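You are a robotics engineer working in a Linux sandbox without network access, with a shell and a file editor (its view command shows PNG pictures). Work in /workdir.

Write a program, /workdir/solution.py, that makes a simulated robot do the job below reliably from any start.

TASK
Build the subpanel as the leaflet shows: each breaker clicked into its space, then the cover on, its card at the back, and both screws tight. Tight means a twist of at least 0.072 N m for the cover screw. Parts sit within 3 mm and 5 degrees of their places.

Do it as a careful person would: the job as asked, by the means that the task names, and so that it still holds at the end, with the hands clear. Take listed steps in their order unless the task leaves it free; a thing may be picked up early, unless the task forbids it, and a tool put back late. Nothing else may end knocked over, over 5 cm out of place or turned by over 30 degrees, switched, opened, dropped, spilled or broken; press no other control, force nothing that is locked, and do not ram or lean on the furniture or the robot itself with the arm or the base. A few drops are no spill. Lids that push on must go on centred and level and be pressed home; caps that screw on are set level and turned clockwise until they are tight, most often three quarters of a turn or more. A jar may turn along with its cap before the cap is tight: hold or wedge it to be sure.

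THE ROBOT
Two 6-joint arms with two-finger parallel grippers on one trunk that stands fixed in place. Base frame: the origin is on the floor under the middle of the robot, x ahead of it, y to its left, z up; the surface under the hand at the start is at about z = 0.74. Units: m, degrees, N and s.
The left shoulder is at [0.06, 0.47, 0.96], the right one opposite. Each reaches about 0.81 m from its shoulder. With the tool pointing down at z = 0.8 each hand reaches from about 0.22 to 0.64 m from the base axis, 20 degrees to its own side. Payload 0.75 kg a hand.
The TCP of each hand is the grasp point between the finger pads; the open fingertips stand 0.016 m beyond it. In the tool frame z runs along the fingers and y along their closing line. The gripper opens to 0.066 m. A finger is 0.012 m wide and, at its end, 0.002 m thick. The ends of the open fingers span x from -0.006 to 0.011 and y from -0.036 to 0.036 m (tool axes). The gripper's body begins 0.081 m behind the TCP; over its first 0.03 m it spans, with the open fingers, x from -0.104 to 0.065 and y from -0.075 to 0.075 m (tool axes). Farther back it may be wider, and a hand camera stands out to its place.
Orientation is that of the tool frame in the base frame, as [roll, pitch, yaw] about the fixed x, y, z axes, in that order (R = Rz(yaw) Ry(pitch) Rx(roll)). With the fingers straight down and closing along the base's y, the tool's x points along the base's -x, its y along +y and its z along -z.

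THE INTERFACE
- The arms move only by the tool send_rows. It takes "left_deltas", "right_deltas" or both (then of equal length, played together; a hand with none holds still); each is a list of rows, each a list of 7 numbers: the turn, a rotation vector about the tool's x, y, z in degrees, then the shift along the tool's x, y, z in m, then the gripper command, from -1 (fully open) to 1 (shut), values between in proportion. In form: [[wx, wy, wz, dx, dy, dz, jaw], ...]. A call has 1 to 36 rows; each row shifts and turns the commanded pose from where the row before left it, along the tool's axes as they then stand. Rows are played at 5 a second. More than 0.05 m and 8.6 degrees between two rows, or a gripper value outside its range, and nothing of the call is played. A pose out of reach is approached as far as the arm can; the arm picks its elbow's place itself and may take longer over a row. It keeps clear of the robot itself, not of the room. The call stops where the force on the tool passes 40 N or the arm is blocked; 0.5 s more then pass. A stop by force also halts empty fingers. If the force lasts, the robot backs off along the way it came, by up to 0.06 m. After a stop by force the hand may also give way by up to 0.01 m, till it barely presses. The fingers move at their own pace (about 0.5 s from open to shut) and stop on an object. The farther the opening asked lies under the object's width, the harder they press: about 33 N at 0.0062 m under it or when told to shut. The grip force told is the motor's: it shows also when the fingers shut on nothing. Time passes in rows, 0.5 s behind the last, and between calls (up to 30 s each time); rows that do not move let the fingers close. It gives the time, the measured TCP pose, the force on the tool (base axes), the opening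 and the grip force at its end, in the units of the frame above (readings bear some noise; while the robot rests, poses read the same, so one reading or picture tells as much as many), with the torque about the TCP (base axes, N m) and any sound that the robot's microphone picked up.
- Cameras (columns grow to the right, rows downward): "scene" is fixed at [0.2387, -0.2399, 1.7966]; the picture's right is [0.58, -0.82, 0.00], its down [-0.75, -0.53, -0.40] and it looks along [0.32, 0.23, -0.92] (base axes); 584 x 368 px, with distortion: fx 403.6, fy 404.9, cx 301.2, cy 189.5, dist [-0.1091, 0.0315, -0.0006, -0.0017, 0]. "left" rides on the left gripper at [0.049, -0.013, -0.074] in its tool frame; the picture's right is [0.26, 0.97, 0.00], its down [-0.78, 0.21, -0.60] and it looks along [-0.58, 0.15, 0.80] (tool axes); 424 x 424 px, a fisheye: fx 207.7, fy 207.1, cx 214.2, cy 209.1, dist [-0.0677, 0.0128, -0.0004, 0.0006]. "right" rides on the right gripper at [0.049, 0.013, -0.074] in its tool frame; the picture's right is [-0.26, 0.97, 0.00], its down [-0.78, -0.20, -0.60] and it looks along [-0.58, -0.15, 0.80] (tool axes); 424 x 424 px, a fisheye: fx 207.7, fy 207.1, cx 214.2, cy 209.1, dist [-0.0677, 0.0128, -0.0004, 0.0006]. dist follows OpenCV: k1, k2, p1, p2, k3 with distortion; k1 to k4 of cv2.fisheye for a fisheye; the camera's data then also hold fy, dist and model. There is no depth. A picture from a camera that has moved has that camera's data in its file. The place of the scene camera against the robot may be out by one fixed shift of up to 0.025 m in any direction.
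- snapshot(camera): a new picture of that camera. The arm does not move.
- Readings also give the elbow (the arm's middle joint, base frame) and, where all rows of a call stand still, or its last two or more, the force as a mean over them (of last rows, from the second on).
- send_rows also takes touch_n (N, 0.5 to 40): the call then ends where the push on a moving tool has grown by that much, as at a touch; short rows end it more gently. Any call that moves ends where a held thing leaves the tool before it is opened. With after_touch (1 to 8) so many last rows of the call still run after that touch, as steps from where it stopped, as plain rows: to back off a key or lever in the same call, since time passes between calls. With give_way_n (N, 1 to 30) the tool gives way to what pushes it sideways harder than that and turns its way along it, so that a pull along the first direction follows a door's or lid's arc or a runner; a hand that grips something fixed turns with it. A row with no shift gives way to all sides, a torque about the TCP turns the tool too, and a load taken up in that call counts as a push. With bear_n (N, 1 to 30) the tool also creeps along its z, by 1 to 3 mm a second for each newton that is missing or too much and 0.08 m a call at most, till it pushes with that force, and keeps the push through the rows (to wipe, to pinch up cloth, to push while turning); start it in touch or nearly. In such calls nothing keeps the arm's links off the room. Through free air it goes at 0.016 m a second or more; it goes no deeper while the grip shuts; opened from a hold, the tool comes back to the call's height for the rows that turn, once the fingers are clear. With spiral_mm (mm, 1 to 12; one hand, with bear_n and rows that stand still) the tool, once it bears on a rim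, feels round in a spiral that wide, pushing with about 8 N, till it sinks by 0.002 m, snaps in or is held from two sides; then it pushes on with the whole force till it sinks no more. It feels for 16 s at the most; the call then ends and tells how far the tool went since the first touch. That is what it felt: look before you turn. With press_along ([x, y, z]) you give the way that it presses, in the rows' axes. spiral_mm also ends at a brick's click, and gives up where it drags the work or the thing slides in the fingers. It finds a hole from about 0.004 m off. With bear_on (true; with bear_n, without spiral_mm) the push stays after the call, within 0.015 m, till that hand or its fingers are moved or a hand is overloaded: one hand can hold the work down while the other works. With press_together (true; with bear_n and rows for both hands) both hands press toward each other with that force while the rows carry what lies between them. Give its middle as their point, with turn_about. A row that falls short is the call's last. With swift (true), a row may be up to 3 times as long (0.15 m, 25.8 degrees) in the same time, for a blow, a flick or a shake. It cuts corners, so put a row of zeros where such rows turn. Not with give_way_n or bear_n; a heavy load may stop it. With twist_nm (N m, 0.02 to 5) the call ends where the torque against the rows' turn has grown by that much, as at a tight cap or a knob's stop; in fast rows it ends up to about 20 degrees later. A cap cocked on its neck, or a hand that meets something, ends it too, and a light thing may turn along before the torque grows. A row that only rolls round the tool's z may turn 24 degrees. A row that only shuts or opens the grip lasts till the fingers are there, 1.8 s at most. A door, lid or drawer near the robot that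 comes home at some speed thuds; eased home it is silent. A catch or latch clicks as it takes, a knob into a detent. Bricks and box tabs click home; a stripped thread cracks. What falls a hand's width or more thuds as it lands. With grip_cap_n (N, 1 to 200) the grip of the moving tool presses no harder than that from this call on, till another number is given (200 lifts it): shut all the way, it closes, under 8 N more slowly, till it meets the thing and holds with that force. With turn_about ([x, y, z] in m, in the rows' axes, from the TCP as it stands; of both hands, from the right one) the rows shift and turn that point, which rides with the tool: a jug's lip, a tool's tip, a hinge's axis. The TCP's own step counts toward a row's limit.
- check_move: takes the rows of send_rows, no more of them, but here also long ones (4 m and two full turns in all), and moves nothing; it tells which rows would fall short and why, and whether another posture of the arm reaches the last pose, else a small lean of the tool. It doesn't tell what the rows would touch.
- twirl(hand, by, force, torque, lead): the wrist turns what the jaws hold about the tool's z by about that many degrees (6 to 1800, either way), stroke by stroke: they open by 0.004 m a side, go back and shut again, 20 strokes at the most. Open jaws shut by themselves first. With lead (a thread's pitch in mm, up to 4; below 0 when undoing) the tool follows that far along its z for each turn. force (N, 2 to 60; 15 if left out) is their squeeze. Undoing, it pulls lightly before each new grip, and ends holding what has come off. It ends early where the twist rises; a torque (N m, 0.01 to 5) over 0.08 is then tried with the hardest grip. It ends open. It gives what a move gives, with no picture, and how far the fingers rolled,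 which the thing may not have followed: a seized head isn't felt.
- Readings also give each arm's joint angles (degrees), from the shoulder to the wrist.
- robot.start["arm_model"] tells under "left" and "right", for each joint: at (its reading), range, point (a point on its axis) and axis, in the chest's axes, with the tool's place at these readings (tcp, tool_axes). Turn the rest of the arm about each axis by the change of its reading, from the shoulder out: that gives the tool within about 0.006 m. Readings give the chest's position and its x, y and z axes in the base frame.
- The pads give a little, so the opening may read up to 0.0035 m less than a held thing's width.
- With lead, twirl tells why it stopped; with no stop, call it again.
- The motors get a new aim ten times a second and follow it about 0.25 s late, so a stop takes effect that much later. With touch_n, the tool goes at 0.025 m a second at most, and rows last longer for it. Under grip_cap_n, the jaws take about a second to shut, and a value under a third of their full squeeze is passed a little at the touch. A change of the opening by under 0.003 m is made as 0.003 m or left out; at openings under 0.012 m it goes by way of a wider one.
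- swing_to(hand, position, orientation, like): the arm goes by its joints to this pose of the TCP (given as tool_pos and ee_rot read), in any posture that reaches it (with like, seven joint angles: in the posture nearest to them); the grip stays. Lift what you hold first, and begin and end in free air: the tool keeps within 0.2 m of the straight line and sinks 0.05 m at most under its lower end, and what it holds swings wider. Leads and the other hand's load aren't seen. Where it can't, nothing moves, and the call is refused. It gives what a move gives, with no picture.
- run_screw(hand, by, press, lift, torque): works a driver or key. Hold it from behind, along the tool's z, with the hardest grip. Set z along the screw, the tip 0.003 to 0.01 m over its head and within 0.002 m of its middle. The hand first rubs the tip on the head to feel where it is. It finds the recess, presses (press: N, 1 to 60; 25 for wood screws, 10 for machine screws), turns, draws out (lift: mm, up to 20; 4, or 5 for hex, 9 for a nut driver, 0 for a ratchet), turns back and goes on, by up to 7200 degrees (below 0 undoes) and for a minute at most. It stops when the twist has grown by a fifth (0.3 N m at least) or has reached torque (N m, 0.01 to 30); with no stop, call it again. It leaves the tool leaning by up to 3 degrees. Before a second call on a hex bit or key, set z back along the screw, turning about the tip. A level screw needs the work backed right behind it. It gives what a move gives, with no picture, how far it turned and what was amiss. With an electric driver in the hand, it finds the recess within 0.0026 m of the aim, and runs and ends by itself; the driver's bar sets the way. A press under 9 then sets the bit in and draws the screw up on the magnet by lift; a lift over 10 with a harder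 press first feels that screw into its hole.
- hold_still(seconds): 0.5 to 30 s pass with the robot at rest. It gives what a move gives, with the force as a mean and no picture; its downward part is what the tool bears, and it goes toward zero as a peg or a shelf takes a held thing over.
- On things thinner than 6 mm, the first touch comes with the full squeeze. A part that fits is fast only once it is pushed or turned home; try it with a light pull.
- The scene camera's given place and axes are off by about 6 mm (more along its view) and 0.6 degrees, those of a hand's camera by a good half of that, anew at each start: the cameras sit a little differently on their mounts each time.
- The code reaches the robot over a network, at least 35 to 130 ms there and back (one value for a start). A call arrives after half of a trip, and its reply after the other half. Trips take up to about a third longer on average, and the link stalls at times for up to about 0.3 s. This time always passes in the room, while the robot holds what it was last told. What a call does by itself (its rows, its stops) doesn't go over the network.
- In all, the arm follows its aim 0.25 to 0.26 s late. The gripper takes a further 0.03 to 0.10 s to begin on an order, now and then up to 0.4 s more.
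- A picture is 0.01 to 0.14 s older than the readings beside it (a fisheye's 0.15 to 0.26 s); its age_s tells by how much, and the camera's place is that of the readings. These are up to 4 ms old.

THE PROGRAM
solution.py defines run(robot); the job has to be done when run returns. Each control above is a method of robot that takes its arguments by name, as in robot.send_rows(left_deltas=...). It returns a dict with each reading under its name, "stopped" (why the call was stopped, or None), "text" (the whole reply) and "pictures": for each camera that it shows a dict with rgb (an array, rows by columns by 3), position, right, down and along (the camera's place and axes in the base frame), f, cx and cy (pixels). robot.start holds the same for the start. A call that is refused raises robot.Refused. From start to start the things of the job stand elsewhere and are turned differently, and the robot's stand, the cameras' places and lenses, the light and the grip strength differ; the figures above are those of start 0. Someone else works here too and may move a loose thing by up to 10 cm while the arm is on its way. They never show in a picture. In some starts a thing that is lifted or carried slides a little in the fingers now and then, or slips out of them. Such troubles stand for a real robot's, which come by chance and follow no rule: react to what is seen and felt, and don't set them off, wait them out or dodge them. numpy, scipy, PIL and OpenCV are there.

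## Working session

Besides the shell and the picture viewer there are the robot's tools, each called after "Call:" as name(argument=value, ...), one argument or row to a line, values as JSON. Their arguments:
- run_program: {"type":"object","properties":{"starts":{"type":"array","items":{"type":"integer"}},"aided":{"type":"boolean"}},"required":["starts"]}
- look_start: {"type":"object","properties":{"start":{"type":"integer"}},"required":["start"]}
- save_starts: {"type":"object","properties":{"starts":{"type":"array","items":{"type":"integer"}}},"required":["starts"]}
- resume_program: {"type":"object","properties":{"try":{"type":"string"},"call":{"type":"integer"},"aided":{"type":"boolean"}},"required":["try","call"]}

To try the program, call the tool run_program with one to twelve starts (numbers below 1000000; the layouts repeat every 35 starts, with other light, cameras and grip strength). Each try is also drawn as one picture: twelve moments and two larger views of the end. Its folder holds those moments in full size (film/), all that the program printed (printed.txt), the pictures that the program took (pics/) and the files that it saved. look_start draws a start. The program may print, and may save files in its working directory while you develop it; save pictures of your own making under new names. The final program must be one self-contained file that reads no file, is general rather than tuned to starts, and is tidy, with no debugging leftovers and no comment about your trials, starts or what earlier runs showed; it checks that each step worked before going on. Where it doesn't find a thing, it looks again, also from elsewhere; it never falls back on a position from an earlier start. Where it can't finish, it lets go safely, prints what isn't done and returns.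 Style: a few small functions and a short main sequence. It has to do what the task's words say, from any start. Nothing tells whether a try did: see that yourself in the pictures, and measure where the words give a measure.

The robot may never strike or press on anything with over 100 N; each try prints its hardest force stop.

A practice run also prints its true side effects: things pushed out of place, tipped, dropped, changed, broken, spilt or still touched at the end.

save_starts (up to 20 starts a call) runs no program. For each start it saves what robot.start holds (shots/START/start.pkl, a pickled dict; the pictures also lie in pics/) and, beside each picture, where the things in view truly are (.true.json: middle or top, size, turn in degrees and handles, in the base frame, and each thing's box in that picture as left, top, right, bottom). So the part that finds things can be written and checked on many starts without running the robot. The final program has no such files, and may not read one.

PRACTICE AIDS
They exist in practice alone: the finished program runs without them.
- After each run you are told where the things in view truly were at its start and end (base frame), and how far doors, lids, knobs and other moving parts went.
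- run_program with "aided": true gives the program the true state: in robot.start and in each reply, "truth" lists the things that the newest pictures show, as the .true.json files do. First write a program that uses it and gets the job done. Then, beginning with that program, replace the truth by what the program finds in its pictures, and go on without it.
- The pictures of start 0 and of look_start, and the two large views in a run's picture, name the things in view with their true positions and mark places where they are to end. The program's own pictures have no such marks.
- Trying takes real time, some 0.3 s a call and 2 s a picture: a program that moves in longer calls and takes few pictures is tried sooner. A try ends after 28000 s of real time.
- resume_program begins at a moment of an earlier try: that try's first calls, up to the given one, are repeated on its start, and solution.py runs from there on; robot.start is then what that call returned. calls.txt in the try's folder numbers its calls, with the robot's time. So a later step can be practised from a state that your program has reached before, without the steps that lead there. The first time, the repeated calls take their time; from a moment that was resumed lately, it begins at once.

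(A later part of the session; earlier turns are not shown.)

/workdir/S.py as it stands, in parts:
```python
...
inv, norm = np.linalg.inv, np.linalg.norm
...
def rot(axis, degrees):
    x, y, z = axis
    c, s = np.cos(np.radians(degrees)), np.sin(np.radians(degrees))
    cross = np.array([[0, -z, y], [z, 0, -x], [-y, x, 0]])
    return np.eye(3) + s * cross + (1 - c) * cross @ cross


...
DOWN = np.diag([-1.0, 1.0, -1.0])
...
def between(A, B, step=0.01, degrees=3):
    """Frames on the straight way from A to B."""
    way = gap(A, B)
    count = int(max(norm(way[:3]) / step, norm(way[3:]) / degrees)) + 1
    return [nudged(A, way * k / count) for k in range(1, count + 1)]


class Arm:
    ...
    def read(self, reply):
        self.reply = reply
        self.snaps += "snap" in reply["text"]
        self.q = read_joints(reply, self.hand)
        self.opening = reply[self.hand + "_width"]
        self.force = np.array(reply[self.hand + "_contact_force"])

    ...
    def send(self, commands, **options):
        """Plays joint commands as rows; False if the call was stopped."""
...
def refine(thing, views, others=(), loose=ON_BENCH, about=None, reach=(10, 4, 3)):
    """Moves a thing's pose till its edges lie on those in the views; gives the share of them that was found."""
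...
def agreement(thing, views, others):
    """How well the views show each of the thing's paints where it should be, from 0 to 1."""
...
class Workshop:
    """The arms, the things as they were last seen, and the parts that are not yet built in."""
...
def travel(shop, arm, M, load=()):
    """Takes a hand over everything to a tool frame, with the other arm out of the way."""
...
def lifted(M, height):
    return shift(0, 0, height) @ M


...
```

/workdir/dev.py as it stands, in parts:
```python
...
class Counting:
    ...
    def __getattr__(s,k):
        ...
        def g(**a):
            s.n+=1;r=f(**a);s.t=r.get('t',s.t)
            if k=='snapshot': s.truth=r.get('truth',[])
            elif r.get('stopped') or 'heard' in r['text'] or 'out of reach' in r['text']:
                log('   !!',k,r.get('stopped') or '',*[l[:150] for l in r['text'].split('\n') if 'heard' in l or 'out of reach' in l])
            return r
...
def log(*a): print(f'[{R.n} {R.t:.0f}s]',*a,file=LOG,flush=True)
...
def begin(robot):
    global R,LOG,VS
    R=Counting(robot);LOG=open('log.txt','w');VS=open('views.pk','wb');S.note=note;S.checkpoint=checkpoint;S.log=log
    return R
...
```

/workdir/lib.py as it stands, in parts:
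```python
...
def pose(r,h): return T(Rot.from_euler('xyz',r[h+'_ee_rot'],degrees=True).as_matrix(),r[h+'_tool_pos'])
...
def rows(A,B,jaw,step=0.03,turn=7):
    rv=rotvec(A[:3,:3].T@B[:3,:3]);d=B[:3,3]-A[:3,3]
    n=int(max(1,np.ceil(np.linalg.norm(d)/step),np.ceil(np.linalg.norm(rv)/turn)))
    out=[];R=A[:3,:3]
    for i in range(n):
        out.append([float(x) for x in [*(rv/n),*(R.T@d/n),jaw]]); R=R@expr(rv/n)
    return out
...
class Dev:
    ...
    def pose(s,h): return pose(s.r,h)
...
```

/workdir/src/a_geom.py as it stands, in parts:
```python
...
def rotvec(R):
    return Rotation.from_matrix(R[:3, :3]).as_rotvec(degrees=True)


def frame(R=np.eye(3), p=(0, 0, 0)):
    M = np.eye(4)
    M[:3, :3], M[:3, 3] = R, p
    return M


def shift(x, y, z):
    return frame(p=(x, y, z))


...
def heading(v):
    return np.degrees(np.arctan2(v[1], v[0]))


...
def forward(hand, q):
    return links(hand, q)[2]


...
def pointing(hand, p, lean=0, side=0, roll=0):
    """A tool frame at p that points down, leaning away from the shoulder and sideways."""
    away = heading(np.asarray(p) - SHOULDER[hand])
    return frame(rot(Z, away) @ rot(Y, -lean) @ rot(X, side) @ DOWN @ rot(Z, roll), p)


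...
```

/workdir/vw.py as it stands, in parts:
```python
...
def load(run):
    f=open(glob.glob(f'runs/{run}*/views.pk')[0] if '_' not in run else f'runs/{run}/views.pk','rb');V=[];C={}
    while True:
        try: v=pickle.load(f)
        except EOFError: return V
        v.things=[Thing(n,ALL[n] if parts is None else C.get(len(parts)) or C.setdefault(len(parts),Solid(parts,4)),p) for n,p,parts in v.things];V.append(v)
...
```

```bash
cd /workdir && cat > lg.sh <<'EOF'
#!/bin/bash
# lg.sh RUN pattern before after max
grep -v '^  ' runs/$1/log.txt | sed -E 's/ truth [a-z ]+/ T/; s/ +/ /g; s/\[ /[/g; s/surveyed.*/surveyed/' | grep -E -B${3:-0} -A${4:-0} "$2" | head -${5:-60} | cut -c1-170
EOF
chmod +x lg.sh; ./lg.sh 031_start0 . 0 0 95
```

```text
[81 140s] surveyed
[87 191s] confirm blue 0.6281 [-1.1 -1.9 0.1 0. 0.1 -0.2] v0 T[-3.1 -4.1 -1. ] tilt 90
[90 196s] taken blue 0.0432 [-0.4 -0.2 -0.6 -0.2 -0.2 -0. ]
[93 205s] held blue 0.7122 [-0.4 0.4 0.6 0.1 -0.3 0.4] v1 T[-4.6 -4.5 -1.7] tilt 1
[98 213s] confirm blue 0.758 [3.2 0.1 2.1 -0. -0.1 -1. ] v2 T[-5.1 -5.1 -0.6] tilt 0
[102 227s] confirm red 0.6295 [-0.5 0.1 0.2 -0. 0. -0.2] v3 T[0.3 -6.4 -0.6] tilt 90
[105 232s] taken red 0.0432 [-1. 0.4 -0.9 0.3 -0.1 -0. ]
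[107 239s] held red 0.1364 [0.7 -2.1 -0.8 0.1 -0.5 0.3] v4 T[0.5 -5.7 0.2] tilt 1
[112 246s] confirm red 0.1039 [1.9 0.2 0.5 0. 0.1 0.4] v5 T[-0. -5.1 1. ] tilt 0
[112 246s] SETBACK the red is not where it was
[189 384s] surveyed
[189 384s] SETBACK the box cannot be drawn near
[267 541s] surveyed
[272 575s] confirm driver 0.5072 [-3.2 -8.3 -0.7 0.1 -0. 0.7] v6 T[-2.7 -8.2 5.1] tilt 0
[275 580s] taken driver 0.0324 [-0. -0.2 -0. 0.2 0.1 -0.6]
[277 588s] held driver 0.4108 [-0.9 1.3 -14.4 4.8 10.5 0.4] v7 T[-2. -5.6 9.1] tilt 15
[284 599s] confirm driver 0.2927 [5.1 0.7 -0.5 0. 0. 0.7] v8 T[-4.1 -4.7 0.4] tilt 0
[287 606s] confirm box 0.6456 [0.3 -0.5 -0.2 0.1 -0.1 -0.2] v9 T[-1.9 -6. -0.4] tilt 0
[290 610s] dragging box 0.0029 [0.1 -1.9 1.5 0. -0.1 -0.2]
[299 633s] confirm box 0.7235 [-0.6 -3.5 0.3 0. -0.1 -2.1] v10 T[-0.5 -3.1 -0.3] tilt 0
[299 633s] CHECKPOINT station
[302 639s] confirm green 0.6288 [-0.5 -0.5 0.7 0. -0. -0.8] v11 T[-4. -7.6 -1.3] tilt 90
[305 644s] taken green 0.0594 [-0.2 -0.9 0.7 0.1 0.2 -0.1]
[306 647s] !! send_rows stopped in row 11 (right hand): the held thing left the tool; the commanded pose is now the measured one heard: thud
[306 647s] SETBACK the right arm was stopped on its way
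[386 786s] surveyed
[391 818s] confirm green 0.4518 [-0.5 0.2 0.3 0.1 -0. 0. ] v12 T[-2.9 -6. -0.5] tilt 90
[394 823s] taken green 0.0436 [0.2 0.5 -0.2 -0.2 0.3 0.3]
[397 832s] held green 0.6366 [-0.7 0.4 -0. -0.5 -0.2 0.3] v13 T[-2.8 -4.6 -0.5] tilt 1
[402 840s] confirm green 0.7035 [1.6 -0.1 1.8 0. -0.1 -0.2] v14 T[-2.6 -4.9 -0.3] tilt 0
[406 850s] confirm green 0.4699 [-0.1 -0.1 -0.5 0. -0.2 0.4] v15 T[-2.3 -4.7 0.2] tilt 0
[409 855s] taken green 0.0436 [0.7 0.4 0.6 0. 0. -0.1]
[416 871s] down 0.085 green [3.8 7.7 -2.7] [0.1 -0.8 0.6 0. -0.1 0.2]
[417 871s] held green 0.622 [-0.1 -0.8 -2.2 -0.6 -0.5 0.5] v16 T[-0.2 -3.8 1.2] tilt 0
[417 871s] confirm box 0.7362 [-1.1 -0.7 -0.1 -0. -0.1 0.1] v17 T[-1.2 -3.1 -0.8] tilt 0
[422 878s] down 0.075 green [-4.7 -6.5 -3.3] [-0.3 1.1 -1.5 0.2 0.3 0.4]
[426 884s] down 0.024 green [-2.2 -6.2 -2.2] [-0.3 -0.1 -1. 0.1 -0.1 0. ]
[427 884s] held green 0.5949 [-0.5 -0.3 0.9 -0.1 0.3 -0.2] v18 T[0.2 -2.9 -0.1] tilt 1
[427 884s] confirm box 0.6613 [0.1 -0.3 -1.3 -0.3 0.1 -0.4] v19 T[-1.4 -3. 0.5] tilt 0
[428 886s] down 0.016 green [-3.2 -6.6 -1.1] [-0.3 -0.3 -0.5 0. 0. -0.2]
[429 888s] push 0.006 green [-0.2 -1.6 9.9] [-0.4 -0.1 10.7 -0.1 -0.1 0.5]
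[430 890s] push 0.003 green [-0.4 0.6 3.4] [-0.7 -0.5 5.2 0. 0.1 0.3]
[431 891s] push 0.000 green [-2.2 0.1 7.6] [-0.5 -0.3 3. -0.1 0.1 0.3]
[432 893s] push -0.003 green [-3. -3.3 12.8] [-0.2 0.5 2.7 0.2 -0.1 0.3]
[433 895s] push -0.006 green [-2.8 -1.1 16.9] [-0.2 0.9 2.9 0.3 -0.1 0.4]
[434 897s] push -0.009 green [-3.1 -2.1 18.9] [0.3 2.7 2.7 0.7 -0.3 0.5]
[435 900s] push -0.012 green [-4. -4.6 20.4] [0.3 2.9 2.7 0.7 -0.3 0.5]
[436 903s] push -0.015 green [-7.9 -11.1 19.3] [0.6 4.4 2.8 1.2 -0.4 0.6]
[437 906s] push -0.018 green [-6.8 -9.3 24.4] [0.7 4.4 2.7 1.3 -0.6 0.6]
[438 910s] push -0.021 green [-8. -9.4 26.7] [0.8 5.1 2.6 1.5 -0.7 0.5]
[439 913s] push -0.024 green [-7.4 -11.1 28.2] [0.3 5.9 2.3 1.6 -0.8 0.5]
[440 918s] push -0.027 green [-13.2 -20.7 25.7] [1. 9.2 2.5 2. -0.9 0.5]
[447 928s] down 0.085 green [0. -1.6 -2. ] [-0.6 -0.6 -0.2 -0.2 0.4 0.2]
[448 928s] held green 0.6135 [-0.7 -7.5 -0.5 -6.2 0.1 0.7] v20 T[-1. -3.9 1.3] tilt 6
[448 928s] confirm box 0.7407 [-0.1 0. 1.1 0.1 -0.1 0.4] v21 T[-1.3 -3. -0.6] tilt 0
[453 935s] down 0.075 green [-3.6 -7.1 -3.1] [-0.1 -2.6 -0.2 -0.6 0.7 -0.2]
[458 943s] down 0.024 green [-2.1 -4.4 -1.8] [1. 0.4 -0.2 -0.3 -0.2 -0.3]
[459 943s] held green 0.6278 [0.2 -0.2 0.2 -0.2 -0.1 -0.2] v22 T[-0.2 -3.1 1.1] tilt 0
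[459 943s] confirm box 0.6723 [-0. 0. -0.9 -0.1 0.1 -0.3] v23 T[-1.3 -3.1 0.3] tilt 0
[461 946s] down 0.016 green [3.4 4.5 -4.6] [-0.7 0.1 0.4 0.3 0.1 -0.1]
[462 948s] push 0.006 green [0.9 2.2 0.3] [0.1 -0. 5.5 -0.1 -0.1 0.4]
[463 949s] push 0.003 green [0.9 -0.6 1.8] [-0.3 -0.4 2.3 -0.2 -0. -0. ]
[464 951s] push 0.000 green [-1.7 -2.6 6.8] [-0. -0. 2. -0.1 -0.1 0.3]
[465 952s] push -0.003 green [-1.5 -3.7 10.3] [0. 0.1 1.9 -0.1 -0.1 0.2]
[466 954s] push -0.006 green [-1.5 -3.6 13.9] [0.7 0.7 1.9 0.1 -0.2 0. ]
[467 956s] push -0.009 green [-2.4 -4.6 16.9] [1.2 2.3 1.6 0.6 -0.2 0.3]
[468 959s] push -0.012 green [-2.5 -3.4 20.4] [1.2 3.6 1.6 0.9 -0.6 0.4]
[469 962s] push -0.015 green [-4.4 -6.4 21.3] [1.2 4.1 1.6 1.1 -0.7 0.4]
[470 965s] push -0.018 green [-6.7 -8.1 25.5] [1.4 5.2 1.5 1.4 -0.6 0.4]
[471 968s] push -0.021 green [-8.3 -9. 26.7] [1.5 6.4 1.6 1.7 -0.7 0.5]
[472 972s] push -0.024 green [-8.3 -10.8 27.6] [1.4 7. 1.6 1.9 -0.8 0.4]
[473 976s] push -0.027 green [-12.5 -17.8 26.9] [1.5 8.2 1.5 2.1 -0.9 0.4]
[479 986s] down 0.085 green [1.6 2.8 0.8] [-0.5 0.3 -0.7 0.3 0.2 -0.1]
[480 986s] held green 0.6325 [-1. -14.7 1.7 -12.4 0.3 0.6] v24 T[-0.5 -3.4 1.6] tilt 12
[480 986s] confirm box 0.7404 [-0.2 0.1 0.7 0.1 -0.1 0.3] v25 T[-1.1 -3.1 -0.4] tilt 0
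[485 993s] down 0.075 green [0.1 0. -0.7] [-1.5 -0.1 -0.7 0.4 0.3 0.4]
[490 1001s] down 0.024 green [2.2 4.3 -4.3] [0.2 0.5 1.4 0.2 -0.3 0.2]
[491 1001s] held green 0.6602 [0.2 -0.2 0.1 -0.2 -0.1 -0.1] v26 T[-1. -3.9 1.1] tilt 1
[491 1001s] confirm box 0.6425 [0.5 0.2 -0.7 -0.1 0.1 -0.2] v27 T[-1.6 -3.4 0.3] tilt 0
[496 1008s] down 0.016 green [-1. -4.4 -1.7] [0.8 1.2 -0.3 0.2 0.2 -0.3]
[497 1010s] push 0.006 green [-0.7 -1.1 14.2] [0.9 1.8 11.6 0.2 -0.4 0.1]
[498 1012s] push 0.003 green [-1.6 -1. 15.6] [1. 2.4 11.6 0.6 -0.1 -0.2]
[499 1014s] push 0.000 green [-3. -2.8 15.9] [1.2 3.5 11.4 0.7 -0.6 0.1]
[500 1016s] push -0.003 green [-5.4 -8.7 16.7] [1.2 4.2 11.3 1.1 -0.3 0.2]
[501 1019s] push -0.006 green [-5.3 -10.1 20.2] [1.3 5. 11.2 1.1 -0.6 0.1]
[502 1023s] push -0.009 green [-4.7 -8.1 26.3] [1.4 5.6 11.3 1.5 -0.5 0.2]
[503 1026s] push -0.012 green [-7.2 -8.3 30.3] [1.2 6.2 11.4 1.7 -0.8 0.1]
[504 1030s] push -0.015 green [-10.1 -13.2 28.8] [1.1 6.5 11.4 1.8 -0.9 0.3]
[505 1034s] push -0.018 green [-8.4 -13.9 34.5] [1.1 6.8 11.2 1.9 -1.1 0.6]
[506 1038s] !! send_rows stopped in row 18 (right hand): the force on the tool passed its limit at 44 N (the readings are from after the stop); the commanded pose is now 
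[506 1038s] push -0.021 green [-0.3 0. 4.7] [0.9 7.6 10.7 2.2 -0.8 0.5]
[507 1039s] SETBACK the green breaker does not click in
[512 1053s] held green 0.3418 [-9.7 19.2 4.2 16.8 8.6 0.1] v28 T[-3.2 -4.5 -0.6] tilt 18
[517 1062s] confirm green 0.3279 [0.4 2.4 -0.5 0.1 0. 0.2] v29 T[-2.8 -5. 0.7] tilt 0
[593 1195s] surveyed
```

```bash
cd /workdir && ./lg.sh 031_start0 . 0 0 400 | tail -n +96 | grep -v 'confirm box\|down 0.0[872]' | cut -c1-120 | head -120
```

```text
[598 1224s] confirm green 0.456 [0.2 -0.3 0.1 0. -0.1 0.3] v30 T[-2.8 -4.8 0.5] tilt 0
[601 1228s] taken green 0.0436 [-0.2 -0.7 0.7 0.1 -0.2 0.1]
[607 1242s] held green 0.6179 [-0.2 -0.3 1. -0.7 -0.4 0.7] v31 T[-0.7 -3.2 1.1] tilt 0
[618 1256s] held green 0.6165 [-0.1 -0.4 0.5 -0.2 0.1 -0.2] v33 T[0.1 -3.7 0.7] tilt 1
[623 1263s] down 0.016 green [1.9 5.5 -4.1] [-0.8 0.4 0.5 0.2 0.3 0. ]
[624 1266s] push 0.006 green [1. 0.8 6.7] [-0.2 0.2 10.5 0.1 -0.2 0.1]
[625 1267s] push 0.003 green [-0.8 -2.5 12.4] [0.1 0.4 10.1 0.4 0.2 0. ]
[626 1270s] push 0.000 green [-0.5 0. 8.4] [0.7 0.7 2.5 0.2 -0.1 0.1]
[627 1271s] push -0.003 green [0.3 0.4 12.2] [0.8 0.8 2.3 0.2 -0.1 0.3]
[628 1273s] push -0.006 green [-0.3 -1.6 16.5] [1. 1.2 2.1 0.3 -0.2 0.4]
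[629 1276s] push -0.009 green [0.1 -0.5 18.8] [1.5 2.2 2.1 0.8 -0.5 0.5]
[630 1278s] push -0.012 green [-9.1 -17.5 16.4] [1.4 3.4 2.5 0.7 -0.5 0.6]
[631 1281s] push -0.015 green [-3.3 -5.3 24.4] [1.3 3.6 2.3 1.1 -0.4 0.6]
[632 1284s] push -0.018 green [-7. -11.8 22.8] [1.4 3.7 2.2 1.1 -0.6 0.6]
[633 1288s] push -0.021 green [-10.6 -16.9 25.4] [1.4 3.8 2.2 1.2 -0.6 0.7]
[634 1292s] push -0.024 green [-11.3 -18.6 27.8] [1.4 4.1 2.2 1.3 -0.6 0.7]
[635 1296s] push -0.027 green [-9.9 -15.4 33.7] [1.5 4.4 2.1 1.4 -0.7 0.7]
[643 1306s] held green 0.6229 [-0.6 -3.7 1.5 -3.6 -0.1 0.5] v35 T[0.1 -3.1 1.7] tilt 3
[654 1321s] held green 0.6176 [-0.4 0.1 1.1 0.3 0.2 0.1] v37 T[-0.1 -3.6 0.5] tilt 0
[655 1323s] down 0.016 green [-4.1 -6.6 -1.1] [0.1 0.4 -0.8 -0.1 -0. 0.2]
[656 1325s] push 0.006 green [-1.2 0.8 15.3] [0.5 2. 13.5 0.5 -0.2 -0.2]
[657 1327s] push 0.003 green [-3.4 -5.8 17. ] [0.6 2. 13.4 0.5 -0.3 0.1]
[658 1329s] push 0.000 green [-3.7 -4.8 21.1] [0.6 2.3 13.3 0.7 -0.4 0.3]
[659 1332s] push -0.003 green [-6.9 -10.7 21.2] [0.6 2.4 13.3 0.7 -0.4 0.2]
[660 1335s] push -0.006 green [-7.4 -10.8 27.2] [0.5 2.7 13.3 1. -0.3 0. ]
[661 1339s] push -0.009 green [-9.5 -14.9 25. ] [0.6 2.8 13.2 1.1 -0.5 -0.1]
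[662 1342s] push -0.012 green [-13.3 -20.6 27.8] [0.8 3.1 13.2 1.1 -0.7 0.1]
[663 1346s] !! send_rows stopped in row 17 (right hand): the force on the tool passed its limit at 42 N (the readings ar
[663 1346s] push -0.015 green [-0.7 -0.9 3.4] [0.3 3. 13.2 1.2 -0.7 0.2]
[673 1360s] held green 0.6147 [-0.6 -5.4 1.7 -5.1 0. 0.3] v39 T[0.1 -4.2 1.4] tilt 5
[679 1368s] held green 0.5981 [0.1 -0.1 0.2 -0.1 -0.1 -0.1] v41 T[-0.3 -3.5 1.3] tilt 1
[680 1370s] down 0.016 green [-3.2 -4.6 -0.4] [0.3 -0.2 -0.3 0. -0. 0.4]
[681 1372s] push 0.006 green [0.4 1.5 0.5] [-0.4 -0.9 6.6 -0.1 0.1 0.1]
[682 1373s] push 0.003 green [-1.8 -3.2 1.1] [-0.7 -1.1 2.6 -0.2 0.1 0.1]
[683 1375s] push 0.000 green [-1.3 -3.4 6.1] [-0.4 -0.6 2.4 -0.1 0.1 0.3]
[684 1376s] push -0.003 green [0.2 0. 16.1] [-0.1 -0.4 2.1 0.1 -0.1 0.4]
[685 1378s] push -0.006 green [-0.9 -6.1 16. ] [-0.1 -0.2 2.2 0.2 -0.1 0.4]
[686 1381s] push -0.009 green [-3.4 -9. 16.9] [0. 0.2 2.3 0.2 -0.1 0.4]
[687 1383s] push -0.012 green [-4.7 -11.3 21.3] [0.2 0.4 2.2 0.3 -0.2 0.4]
[688 1386s] push -0.015 green [-3.6 -9.5 24.7] [0.6 0.9 2.1 0.4 -0.3 0.4]
[689 1389s] !! send_rows heard: snap
[689 1389s] push -0.018 green [-6.7 -15. 28.4] [0.3 0.8 1.5 0.6 -0.4 0.3]
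[690 1393s] push -0.021 green [-11. -18.8 29.6] [0.5 1.1 1.5 0.8 -0.4 0.3]
[692 1395s] !! send_rows stopped in row 1 (right hand): the force on the tool passed its limit at 48 N (the readings are
[694 1397s] confirm green 0.5769 [-0.2 0.6 2.3 0.2 0.1 0.3] v43 T[-0.3 -3.2 0.4] tilt 0
[694 1397s] CHECKPOINT b1.5
[699 1404s] confirm red 0.5128 [-0.3 -0.1 1. -0.1 0. 0.4] v44 T[-4.8 -6.2 -0.2] tilt 0
[702 1410s] taken red 0.0432 [-1. -0.3 0.8 -0.1 0.2 -0.2]
[707 1418s] held red 0.5466 [-0.8 -0.4 1.2 0. 0.2 0. ] v45 T[-0.3 -3.2 0.4] tilt 1
[714 1428s] held red 0.6281 [-0.7 -0.3 1.2 0. 0.4 0. ] v47 T[-0.7 -2.8 -0.4] tilt 0
[717 1432s] down 0.016 red [5. 4.7 -2. ] [0.8 -0.2 0.9 -0. -0.2 -0.2]
[718 1434s] push 0.006 red [1.5 -3.7 17.9] [-0.5 -0.1 11.6 -0. -0.1 0.4]
[719 1436s] push 0.003 red [-4.7 -9.3 16.2] [-0.4 0.3 11.6 0.3 -0.1 0.4]
[720 1438s] push 0.000 red [-0.7 -1.2 8.4] [-0.2 0.3 3.3 0.4 -0. -0.2]
[721 1440s] push -0.003 red [-5.2 -14. 9.3] [-0.1 0.5 3.3 0.3 0.1 0.2]
[722 1442s] push -0.006 red [-0.4 -4.2 21. ] [0. 0.5 3.1 0.3 -0.1 0.3]
[723 1445s] !! send_rows heard: snap
[723 1445s] push -0.009 red [-2.3 -6.8 22.6] [-0.2 0.5 2.5 0.3 -0.2 0.3]
[724 1448s] push -0.012 red [-3.8 -8. 25.5] [-0. 0.9 2.4 0.5 -0.2 0.3]
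[728 1452s] confirm red 0.6609 [-1.4 -0.5 3.4 0.2 1. 0.7] v49 T[-0.2 -2.7 -1. ] tilt 0
[728 1452s] CHECKPOINT b3
[731 1457s] confirm blue 0.6679 [-0.4 -1.1 0.8 0. -0. 0.5] v50 T[-4.2 -4.8 -0.4] tilt 0
[734 1462s] taken blue 0.0432 [0.4 -0.5 0.7 -0.1 -0. -0.1]
[739 1470s] held blue 0.5781 [-0.8 -0.5 1.1 -0.1 0. -0.2] v51 T[-0.2 -4. 0.2] tilt 0
[746 1480s] held blue 0.6457 [-0.1 -0.1 0.7 0. 0. 0.2] v53 T[-0.4 -3.1 -0.8] tilt 0
[749 1484s] down 0.016 blue [-1.4 -2.4 -5.3] [-0.1 -0.2 -1.1 -0.1 0.2 -0.1]
[750 1486s] push 0.006 blue [0.2 -2. 11.4] [0.1 -0.2 10.8 -0.1 -0.1 0.5]
[751 1488s] push 0.003 blue [-0.8 -0.3 3. ] [0.2 -0.4 3.6 0. 0.1 0.1]
[752 1489s] push 0.000 blue [-2.3 -2. 9.2] [0.3 -0.5 3.4 -0. -0. 0.2]
[753 1491s] push -0.003 blue [-1.4 -2.2 12.9] [0.4 -0.4 3.3 -0. -0.1 0.3]
[754 1493s] !! send_rows heard: snap
[754 1493s] push -0.006 blue [-1. -6.1 22.2] [-0.2 -0.4 2.1 -0. -0.1 0.3]
[755 1495s] push -0.009 blue [-7. -10.3 21.6] [-0.1 -0.1 2.1 0.1 -0.1 0.3]
[759 1501s] confirm blue 0.675 [-1.4 -0.9 3.5 0. 1. 0.3] v55 T[0.1 -2.4 -1.5] tilt 0
[759 1501s] CHECKPOINT b4
[763 1512s] confirm yellow 0.5028 [-0.2 0.6 0.5 0. 0.1 0.1] v56 T[0.9 -5.8 -0.8] tilt 90
[769 1520s] taken yellow 0.0432 [0.3 -0.1 1.5 -0.4 0. 0.1]
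[772 1533s] held yellow 0.1318 [-0.2 0.4 -1. -0.6 0.4 -0.4] v57 T[-2. -5.7 0.6] tilt 1
[778 1541s] confirm yellow 0.1008 [-0.9 0.7 0.2 0. -0.1 0.1] v58 T[-2. -5.6 1.3] tilt 0
[778 1541s] SETBACK the yellow is not where it was
[855 1678s] surveyed
[860 1710s] confirm yellow 0.214 [0.3 -0.7 -0.3 0. -0.1 0.9] v59 T[-1.7 -5.4 1.3] tilt 0
[863 1714s] taken yellow 0.0432 [0.2 0.4 1.6 0.1 -0.1 -0.3]
[869 1730s] held yellow 0.5104 [-1. -0.1 2.9 0.4 0.2 -0.1] v60 T[-0.3 -4. 0.2] tilt 1
[878 1743s] held yellow 0.5716 [-0. -0.2 0.7 -0. -0. 0.3] v62 T[-1.1 -2.8 -1.4] tilt 0
[880 1746s] down 0.016 yellow [-1.9 -3.3 -0.2] [0. -0.5 -0.3 -0. -0. 0. ]
[881 1748s] push 0.006 yellow [-3.1 -3.5 14.7] [0.6 -0.8 11.6 0.1 -0.2 0. ]
[882 1750s] push 0.003 yellow [-0.5 -3.5 19.8] [-0. -0.5 10.2 0.3 0.2 0.7]
[883 1752s] push 0.000 yellow [1. -0.8 10.1] [-0.1 -0.7 2.7 0.2 -0.1 0.5]
[884 1753s] push -0.003 yellow [-6.1 -12.9 12.2] [-0.1 -0. 2.7 0.1 -0.1 0.9]
[885 1755s] !! send_rows heard: snap
[885 1755s] push -0.006 yellow [-4. -5.9 21.9] [-0.4 -0.5 1.5 0.2 -0. 0.8]
[886 1758s] push -0.009 yellow [-6.5 -11.7 21.7] [-0.4 -0.6 1.6 0.3 -0. 0.8]
[890 1762s] confirm yellow 0.6287 [-1.4 -0.7 2.9 0.3 1.1 0.7] v64 T[-0.7 -2.9 -1.8] tilt 0
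[890 1762s] CHECKPOINT b5
[893 1769s] confirm red 0.6504 [0.9 0.1 0.9 0. -0.1 0.1] v65 T[-6.1 -7.3 -2. ] tilt 90
[896 1774s] taken red 0.0432 [0.3 0.8 2.1 0.1 0. -0.5]
[898 1782s] held red 0.6051 [-0.9 -1.4 -0.8 -0. -0. 0.4] v66 T[-5.1 -5.4 -1.9] tilt 0
[904 1790s] confirm red 0.6806 [3.8 -0.8 2.7 -0.1 -0. -0.2] v67 T[-5.8 -5.3 -1.2] tilt 0
[907 1796s] confirm red 0.5854 [-0.9 1.1 0.1 0. 0.1 0.5] v68 T[-5. -6.3 -1.3] tilt 0
[910 1801s] taken red 0.0432 [0.3 -0.4 -0.5 -0.1 -0. -0.1]
[916 1811s] held red 0.5673 [-1.1 -0.5 -0.3 0.3 0.3 -0.3] v69 T[-1. -3.8 -0.4] tilt 0
[925 1823s] held red 0.6335 [-0.4 -0.1 0.9 0.1 0.2 0. ] v71 T[-0.6 -2.8 -1.9] tilt 0
[930 1830s] down 0.016 red [1.8 -1.4 -4.8] [2.3 0.1 0.6 0.3 -0.3 0.2]
[931 1832s] push 0.006 red [0.3 -4. 18.7] [-0.4 -0.3 10.8 0.2 0.1 0.3]
[932 1834s] push 0.003 red [1.4 -0.9 6. ] [-1.5 -0.6 2.8 -0.2 0.3 0.2]
[933 1835s] push 0.000 red [0.3 -1.7 14.3] [-1. -0.6 2.6 -0.2 0.1 0.1]
[934 1837s] !! send_rows heard: snap
[934 1837s] push -0.003 red [-2. -3.8 15.6] [-0.6 -0.8 1.7 0. 0. 0.1]
[935 1839s] push -0.006 red [-2.9 -3.9 20.8] [-0.5 -0.8 1.7 0.1 0. 0. ]
[939 1845s] confirm red 0.6839 [-0.8 -0.9 2. 0.2 0.5 0.2] v73 T[-0.8 -2.4 -1.2] tilt 0
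[939 1845s] CHECKPOINT b6
[944 1859s] confirm blue 0.6608 [-0.7 -0.1 -0.1 -0. 0.1 -0.4] v74 T[1.9 -7.1 -0.8] tilt 90
[947 1864s] taken blue 0.0432 [-0.9 0.1 0.1 0.5 -0.2 -0.2]
[949 1871s] held blue 0.198 [0.7 -0.1 -0.1 -0.5 -0.2 -0.9] v75 T[-1.7 -6.6 0.8] tilt 1
[955 1879s] confirm blue 0.2004 [0.8 -1.7 0.4 -0. 0. 1. ] v76 T[-1.8 -5.3 1.1] tilt 0
[959 1892s] confirm blue 0.3245 [-2. -2.4 -1.7 -0.3 -0.1 0.9] v77 T[0.3 -3.1 2.8] tilt 0
[962 1896s] taken blue 0.0432 [0.4 -0.6 -0. -0. -0.1 0.3]
[969 1910s] held blue 0.5613 [-0.9 -0.7 2.7 -0.3 0.1 0.1] v78 T[-1.8 -3.9 0.2] tilt 0
[972 1915s] held blue 0.6275 [0.1 -0.2 0.4 -0.1 -0.1 0.4] v80 T[-2.1 -3.3 -0.8] tilt 0
```

```bash
cd /workdir && export OMP_NUM_THREADS=1; rm v/a.png; python3 vw.py 031_start0 4 0 0.8 4 5 7 11 58 59 18 47
```

```text
(no output)
```

View /workdir/v/a.png

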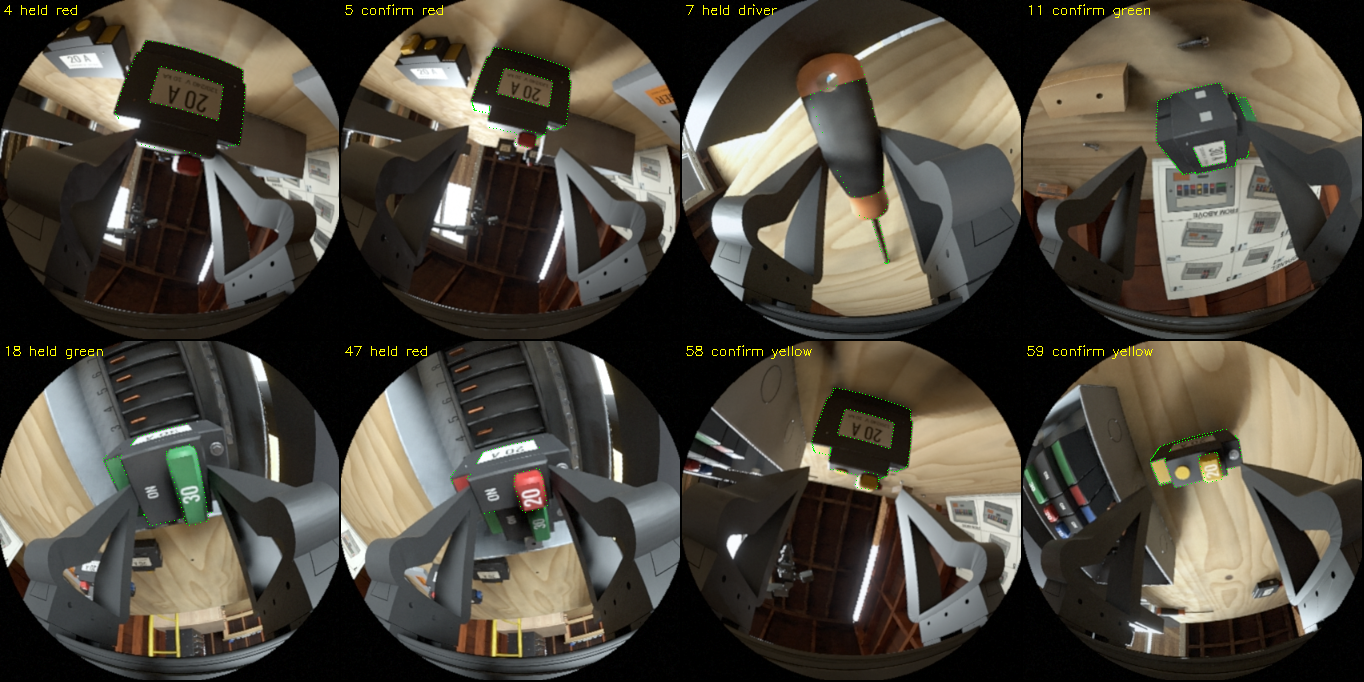

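```bash
cd /workdir && grep surveyed runs/031_start0/log.txt | head -3 | sed 's/array//g; s/ //g' | cut -c1-600; ./lg.sh 031_start1 . 0 0 32;  ./lg.sh 031_start3 'screw' 0 0 6
```

```text
[81140s]surveyed('box',([0.622,-0.093,0.778]))('cover',([0.712,0.261,0.756]))('leaflet',([0.875,-0.14,0.878]))('blue',([0.531,0.285,0.753]))('red',([0.526,0.142,0.752]))('green',([0.69,-0.303,0.765]))('red',([0.554,-0.463,0.753]))('blue',([0.528,-0.302,0.753]))('yellow',([0.414,0.165,0.752]))('red',([0.534,-0.386,0.781]))('driver',([0.471,-0.083,0.751]))('holder',([0.654,-0.423,0.75]))('screw',([0.75,-0.438,0.744]))('screw',([0.614,-0.337,0.744]))
[189384s]surveyed('box',([0.622,-0.093,0.778]))('cover',([0.713,0.261,0.756]))('leaflet',([0.876,-0.101,0.869]))('green',([0.69,-0.303,0.766]))('blue',([0.531,0.285,0.753]))('red',([0.554,-0.463,0.753]))('yellow',([0.415,0.165,0.752]))('red',([0.512,0.151,0.781]))('blue',([0.423,-0.359,0.781]))('red',([0.534,-0.386,0.781]))('driver',([0.471,-0.084,0.75]))('holder',([0.654,-0.423,0.75]))('screw',([0.749,-0.441,0.744]))('screw',([0.614,-0.337,0.744]))
[267541s]surveyed('box',([0.622,-0.093,0.778]))('cover',([0.712,0.261,0.756]))('leaflet',([0.876,-0.102,0.87]))('green',([0.69,-0.303,0.766]))('blue',([0.531,0.285,0.753]))('red',([0.554,-0.463,0.753]))('yellow',([0.415,0.165,0.752]))('red',([0.512,0.151,0.781]))('blue',([0.423,-0.359,0.781]))('red',([0.534,-0.386,0.781]))('driver',([0.471,-0.084,0.751]))('holder',([0.654,-0.423,0.75]))('screw',([0.75,-0.437,0.744]))('screw',([0.613,-0.335,0.744]))
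[81 142s] surveyed
[87 192s] confirm blue 0.0014 [-2.6 -6.3 -0.2 -0. -0. 3.7] v0 T[-30. -48. -0.6] tilt 90
[87 192s] SETBACK the blue is not where it was
[164 332s] surveyed
[170 369s] confirm blue 0.6663 [-1.3 0.6 -1. -0.2 -0.2 0. ] v1 T[2. 2.3 -0.3] tilt 90
[173 374s] taken blue 0.0432 [-0.1 0. 1.9 -0.2 0.2 -0.1]
[176 383s] held blue 0.3419 [1.2 1.5 -1.8 0.7 -0.5 -0.3] v2 T[0.4 3. 3.1] tilt 1
[181 390s] confirm blue 0.2896 [2.7 1. 0.1 -0.1 0. -0.4] v3 T[0.3 3. 1.4] tilt 0
[185 402s] confirm driver 0.4016 [0.3 -1.5 -0.9 -0.1 -0. 0.2] v4 T[0.7 3.3 1.1] tilt 0
[188 408s] taken driver 0.0325 [0.5 -1.2 1.4 -0.3 -0.1 0.1]
[191 421s] held driver 0.4334 [-2.4 0.1 -4.1 -1.2 -2.1 0.9] v5 T[0.5 5.8 6.5] tilt 1
[196 429s] confirm driver 0.3158 [2.6 -0.5 -0.8 0. 0. -0.6] v6 T[-0.6 5.5 -0.3] tilt 0
[199 436s] confirm box 0.6122 [-0.7 0.3 -0.6 -0.1 -0.1 -0.1] v7 T[1.3 4.2 -0. ] tilt 0
[205 445s] dragging box 0.003 [-0.9 -1.1 0.3 -0.3 0.1 0.1]
[206 449s] !! send_rows stopped in row 18 (left hand): the arm was blocked; the commanded pose is now the measured one
[214 463s] confirm box 0.6959 [-0.4 -2.4 0.4 -0.2 -0. -0.4] v8 T[-0.2 5.5 -0.4] tilt 0
[217 471s] confirm box 0.5971 [-1.6 0.9 -0.2 -0. -0.1 0.1] v9 T[1.4 4.5 -0.2] tilt 0
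[221 477s] dragging box 0.003 [-1.8 -0.3 -1.5 -0.2 0.7 -0.2]
[222 480s] !! send_rows stopped in row 12 (left hand): the arm was blocked; the commanded pose is now the measured one
[230 494s] confirm box 0.606 [-0.7 -1.1 0.4 -0.1 0. -0.2] v10 T[0.2 5.8 -0.4] tilt 0
[233 502s] confirm box 0.5953 [-1.3 1.1 -0.1 -0. -0.1 -0.1] v11 T[1.6 4.7 -0.3] tilt 0
[239 510s] dragging box 0.003 [-0.8 -0.8 1.2 -0.3 0. -0.1]
[241 514s] !! send_rows left hand out of reach, approached as far as the arm can: row 1 (row 1: the arm would meet the robot's body; short by 0.033 m and 4.0 degrees)
[249 529s] confirm box 0.0427 [3.3 7.2 -0.3 0.1 0.1 -0.5] v12 T[-49.8 -1.7 0.2] tilt 0
[249 529s] SETBACK the box is not where it was
[404 823s] surveyed
[409 862s] confirm box 0.5572 [-0.2 1.1 -1.2 -0.2 0.1 -0.2] v13 T[-0.1 2.4 0.2] tilt 0
[411 865s] !! send_rows right hand out of reach, approached as far as the arm can: row 3 (row 3: the arm would meet the robot's body; short by 0.005 m and 0.0 degrees)
[411 865s] SETBACK the hand was stopped at the box
[567 1158s] surveyed
[572 1197s] confirm box 0.6156 [0.3 1.5 -1.4 -0.1 -0.1 -0.2] v14 T[-0.4 2.1 0.5] tilt 0
[574 1200s] !! send_rows right hand out of reach, approached as far as the arm can: row 3 (row 3: the arm would meet the robot's body; short by 0.005 m and 0.0 degrees)
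[132 282s] confirm screw 0.4704 [-0.5 0.1 -0.1 0. 0. -2. ] v9 T[-0.7 -1.6 -0.4] tilt 82
[139 293s] SETBACK the grip on the screw failed
--
[298 620s] confirm screw 0.4444 [-0.7 2.4 0. 0. 0. -9.7] v10 T[-0.1 -1.3 -0.6] tilt 82
[303 629s] SETBACK the grip on the screw failed
--
```

```bash
cd /workdir && export OMP_NUM_THREADS=1; python3 - <<'EOF'
from vw import *
V=load('031_start1')
for i in range(7,15):
    t=V[i].things[0];print(i,V[i].hand,t.pose[:2,3],round(heading(t.pose[:3,0]),1),V[i].q.round())
print([t for t in V[5].truth if 'driver' in t['name']])
rng=np.random.default_rng(0);G=[];B=[]
for s in range(4):
  for v in load(f'031_start{s}'):
    if 'confirm' not in v.tag or 'box' in v.tag and rng.random()<.7: continue
    t=v.things[0];o=v.things[1:];c=t.at(t.pose)
    G.append((refine(c,[v],o,SEEN_BEFORE,reach=(3,)),agreement(c,[v],o),s,v.tag))
    for d in(.015,.03,.06):
        an=rng.uniform(0,6.3);c=t.at(shift(d*np.cos(an),d*np.sin(an),0)@t.pose)
        ff=refine(c,[v],o,SEEN_BEFORE,reach=(16,6,3))
        if norm(c.middle-t.middle)>.005: B.append((ff,agreement(c,[v],o),round(norm(c.middle-t.middle)*1e3),v.tag))
f=lambda L:[f'{a:.2f}/{b:.2f} {c} {d}' for a,b,c,d in L]
print(len(G),f(sorted(G)[:10]),f(sorted(G,key=lambda g:g[1])[:6]));print(len(B),f(sorted(B)[::-1][:16]))
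EOF
```

```text
7 left [ 0.5687 -0.0043] -0.2 [ -42.   53.   52.  -16.   61. -122.]
8 left [ 0.4643 -0.0046] 7.1 [-51.  45.  52.   6.  68.   1.]
9 left [ 0.4627 -0.0037] 7.2 [ -52.   36.   83.  -14.   41. -134.]
10 left [ 0.4188 -0.0118] 9.6 [-55.  39.  63.   6.  63.   1.]
11 left [ 0.4174 -0.0108] 9.5 [ -58.   33.   89.  -11.   36. -143.]
12 left [ 0.3428 -0.0543] 3.9 [-64.  40.  62.   6.  63.   1.]
13 right [ 0.2931 -0.0584] 9.0 [ 74.  43.  70.  -8.  89. -24.]
14 right [ 0.2936 -0.058 ] 9.0 [ 74.  43.  70.  -8.  89. -24.]
[{'name': 'panel screwdriver', 'centre': [0.296, 0.488, 0.778], 'size': [0.204, 0.034, 0.031], 'yaw': 127.0, 'tilt': 1, 'foot_top_z': [0.762, 0.794], 'handles': [[0.33, 0.443, 0.778]]}]
113 ['0.04/0.05 2 69 confirm red', '0.07/0.00 2 98 confirm red', '0.12/0.10 2 0 confirm red', '0.12/0.25 2 81 confirm red', '0.13/0.36 1 12 confirm box', '0.14/0.01 1 0 confirm blue', '0.16/0.23 2 54 confirm red', '0.17/0.31 2 33 confirm red', '0.36/0.78 2 9 confirm driver', '0.37/0.49 3 8 confirm driver'] ['0.07/0.00 2 98 confirm red', '0.14/0.01 1 0 confirm blue', '0.04/0.05 2 69 confirm red', '0.12/0.10 2 0 confirm red', '0.70/0.14 0 58 confirm yellow', '0.64/0.16 0 5 confirm red']
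267 ['0.87/0.85 25 40 confirm box', '0.87/0.83 25 32 confirm box', '0.83/0.84 26 41 confirm box', '0.79/0.82 26 32 confirm box', '0.68/0.77 25 8 confirm box', '0.66/0.74 25 10 confirm box', '0.66/0.58 51 43 confirm box', '0.63/0.85 51 11 confirm box', '0.63/0.60 50 39 confirm box', '0.50/0.95 6 12 confirm screw', '0.49/0.53 26 19 confirm box', '0.45/0.58 10 6 confirm driver', '0.45/1.00 7 11 confirm screw', '0.43/0.60 10 91 confirm red', '0.40/0.45 16 24 confirm red', '0.38/0.94 19 10 confirm screw']
```

View /workdir/runs/031_start1/film.png

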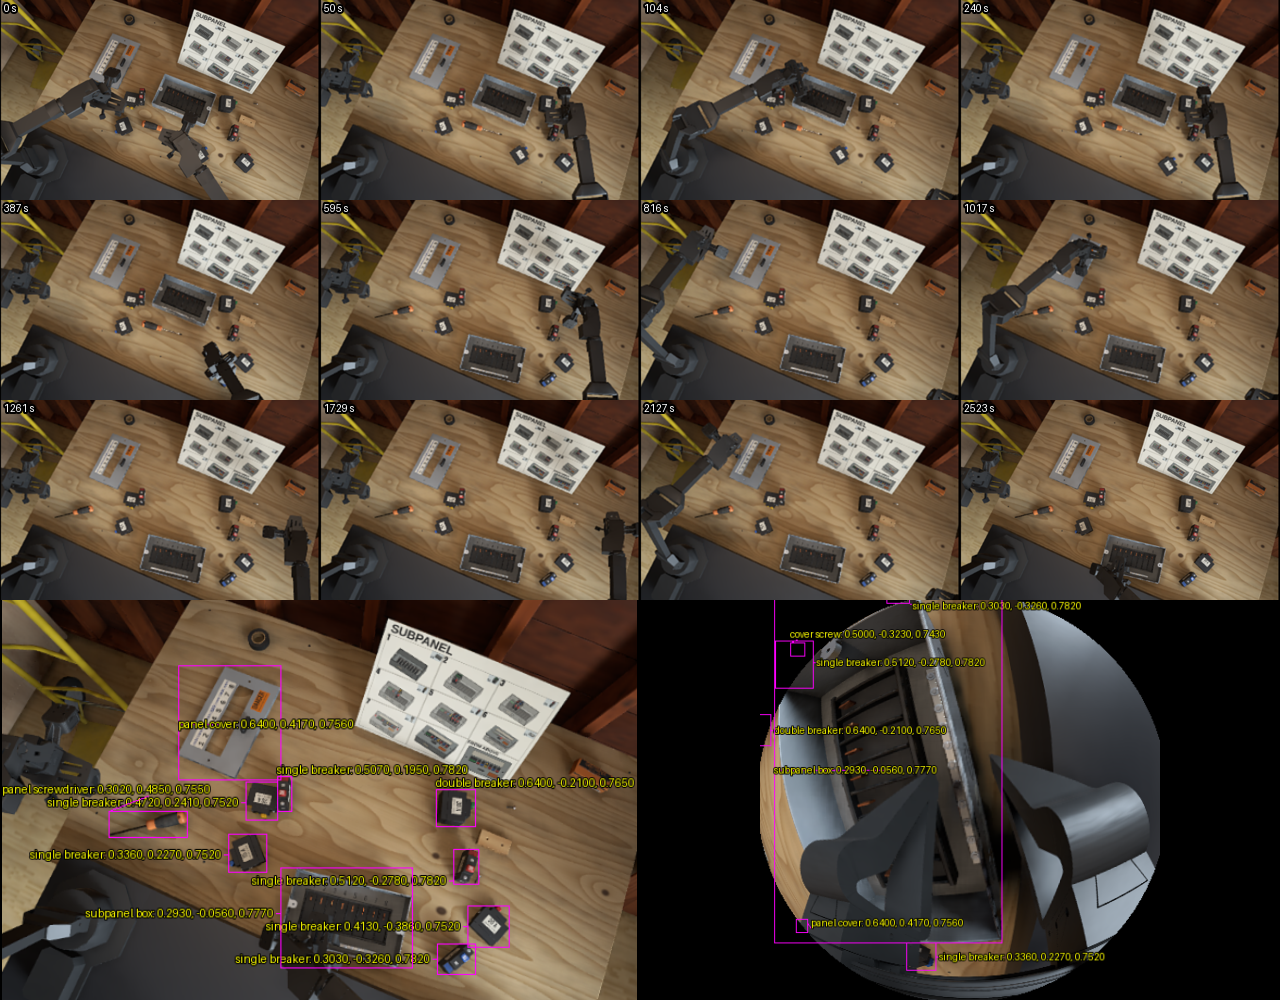

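```bash
cd /workdir
python3 - <<'EOF'
p='dev.py';s=open(p).read()
s=s.replace("""            if k=='snapshot': s.truth""","""            pickle.dump((s.n,k,a,{x:y for x,y in r.items() if x not in('pictures','truth')},[(x.hand,x.command) for x in ARMS]),TR);TR.flush()
            if k=='snapshot': s.truth""")
s=s.replace("R=None;","ARMS=[];TR=None;R=None;").replace("global R,LOG,VS\n","global R,LOG,VS,TR\n    TR=open('trace.pk','wb')\n")
open(p,'w').write(s)
EOF
cat > solution.py <<'EOF'
import sys; sys.path.insert(0,'/workdir')
from dev import *
@guarded
def run(robot):
    shop=Workshop(robot,());a=shop.right;D=[]
    travel(shop,a,pointing('right',[.40,-.15,.95]))
    c0=a.command.copy()
    for j in range(6):
        for d in(.6,-.6,0):
            a.send([c0+d*np.eye(6)[j]]*2);D.append((a.command.copy(),a.q.copy(),a.force,np.array(a.reply['right_torque'])))
    pickle.dump(D,open('stiff.pkl','wb'))
    for roll in(90,0):
      for z in(.80,.95):
        for y in(.0,-.08,-.16,-.24,-.32):
            A=frame(DOWN@rot(Z,roll),[.25,y,z]);B=shift(-.25,0,0)@A;rows=[];last=forward('right',a.command)
            for M in [lifted(A,.05),A]+between(A,B,.0101):
                st=inv(last)@M;last=M;rows.append(np.r_[rotvec(st),st[:3,3],-1].tolist())
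            t=robot.check_move(right_deltas=rows)['text'];log(roll,z,y,t[:200].replace('\n',' '))
EOF
```

```text
(no output)
```

Call:
run_program(
  starts=[0],
)

```text
start 0: the program ran to its end; ended at 33 s after 44 calls; force stops 0; side effects: none; picture: runs/032_start0/film.png
truly, at the start (base frame, m): panel cover middle [0.714, 0.253, 0.756], turned -107.0 degrees; double breaker middle [0.686, -0.311, 0.765], turned -64.0 degrees; single breaker middle [0.526, 0.136, 0.752], turned 10.0 degrees; single breaker middle [0.524, -0.308, 0.752], turned -4.0 degrees; single breaker middle [0.415, 0.16, 0.752], turned -102.0 degrees; single breaker middle [0.529, -0.392, 0.782], turned -98.0 degrees; single breaker middle [0.532, 0.278, 0.752], turned -2.0 degrees; single breaker middle [0.549, -0.47, 0.752], turned 169.0 degrees; panel screwdriver middle [0.465, -0.1, 0.755], turned -112.0 degrees; subpanel box middle [0.62, -0.1, 0.777], turned -90.0 degrees
truly, at the end (base frame, m): panel cover middle [0.714, 0.253, 0.756], turned -107.0 degrees; double breaker middle [0.686, -0.311, 0.765], turned -64.0 degrees; single breaker middle [0.526, 0.136, 0.752], turned 10.0 degrees; single breaker middle [0.524, -0.308, 0.752], turned -4.0 degrees; single breaker middle [0.415, 0.16, 0.752], turned -102.0 degrees; single breaker middle [0.529, -0.392, 0.782], turned -98.0 degrees; single breaker middle [0.532, 0.278, 0.752], turned -2.0 degrees; single breaker middle [0.549, -0.47, 0.752], turned 169.0 degrees; cover screw middle [0.743, -0.447, 0.743], turned -167.0 degrees; cover screw middle [0.61, -0.345, 0.743], turned 0.0 degrees; panel screwdriver middle [0.465, -0.1, 0.755], turned -112.0 degrees; subpanel box middle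 [0.62, -0.1, 0.777], turned -90.0 degrees; cover screw holder middle [0.65, -0.43, 0.749], turned -90.0 degrees
calls 44 t 30 cpu 1
```

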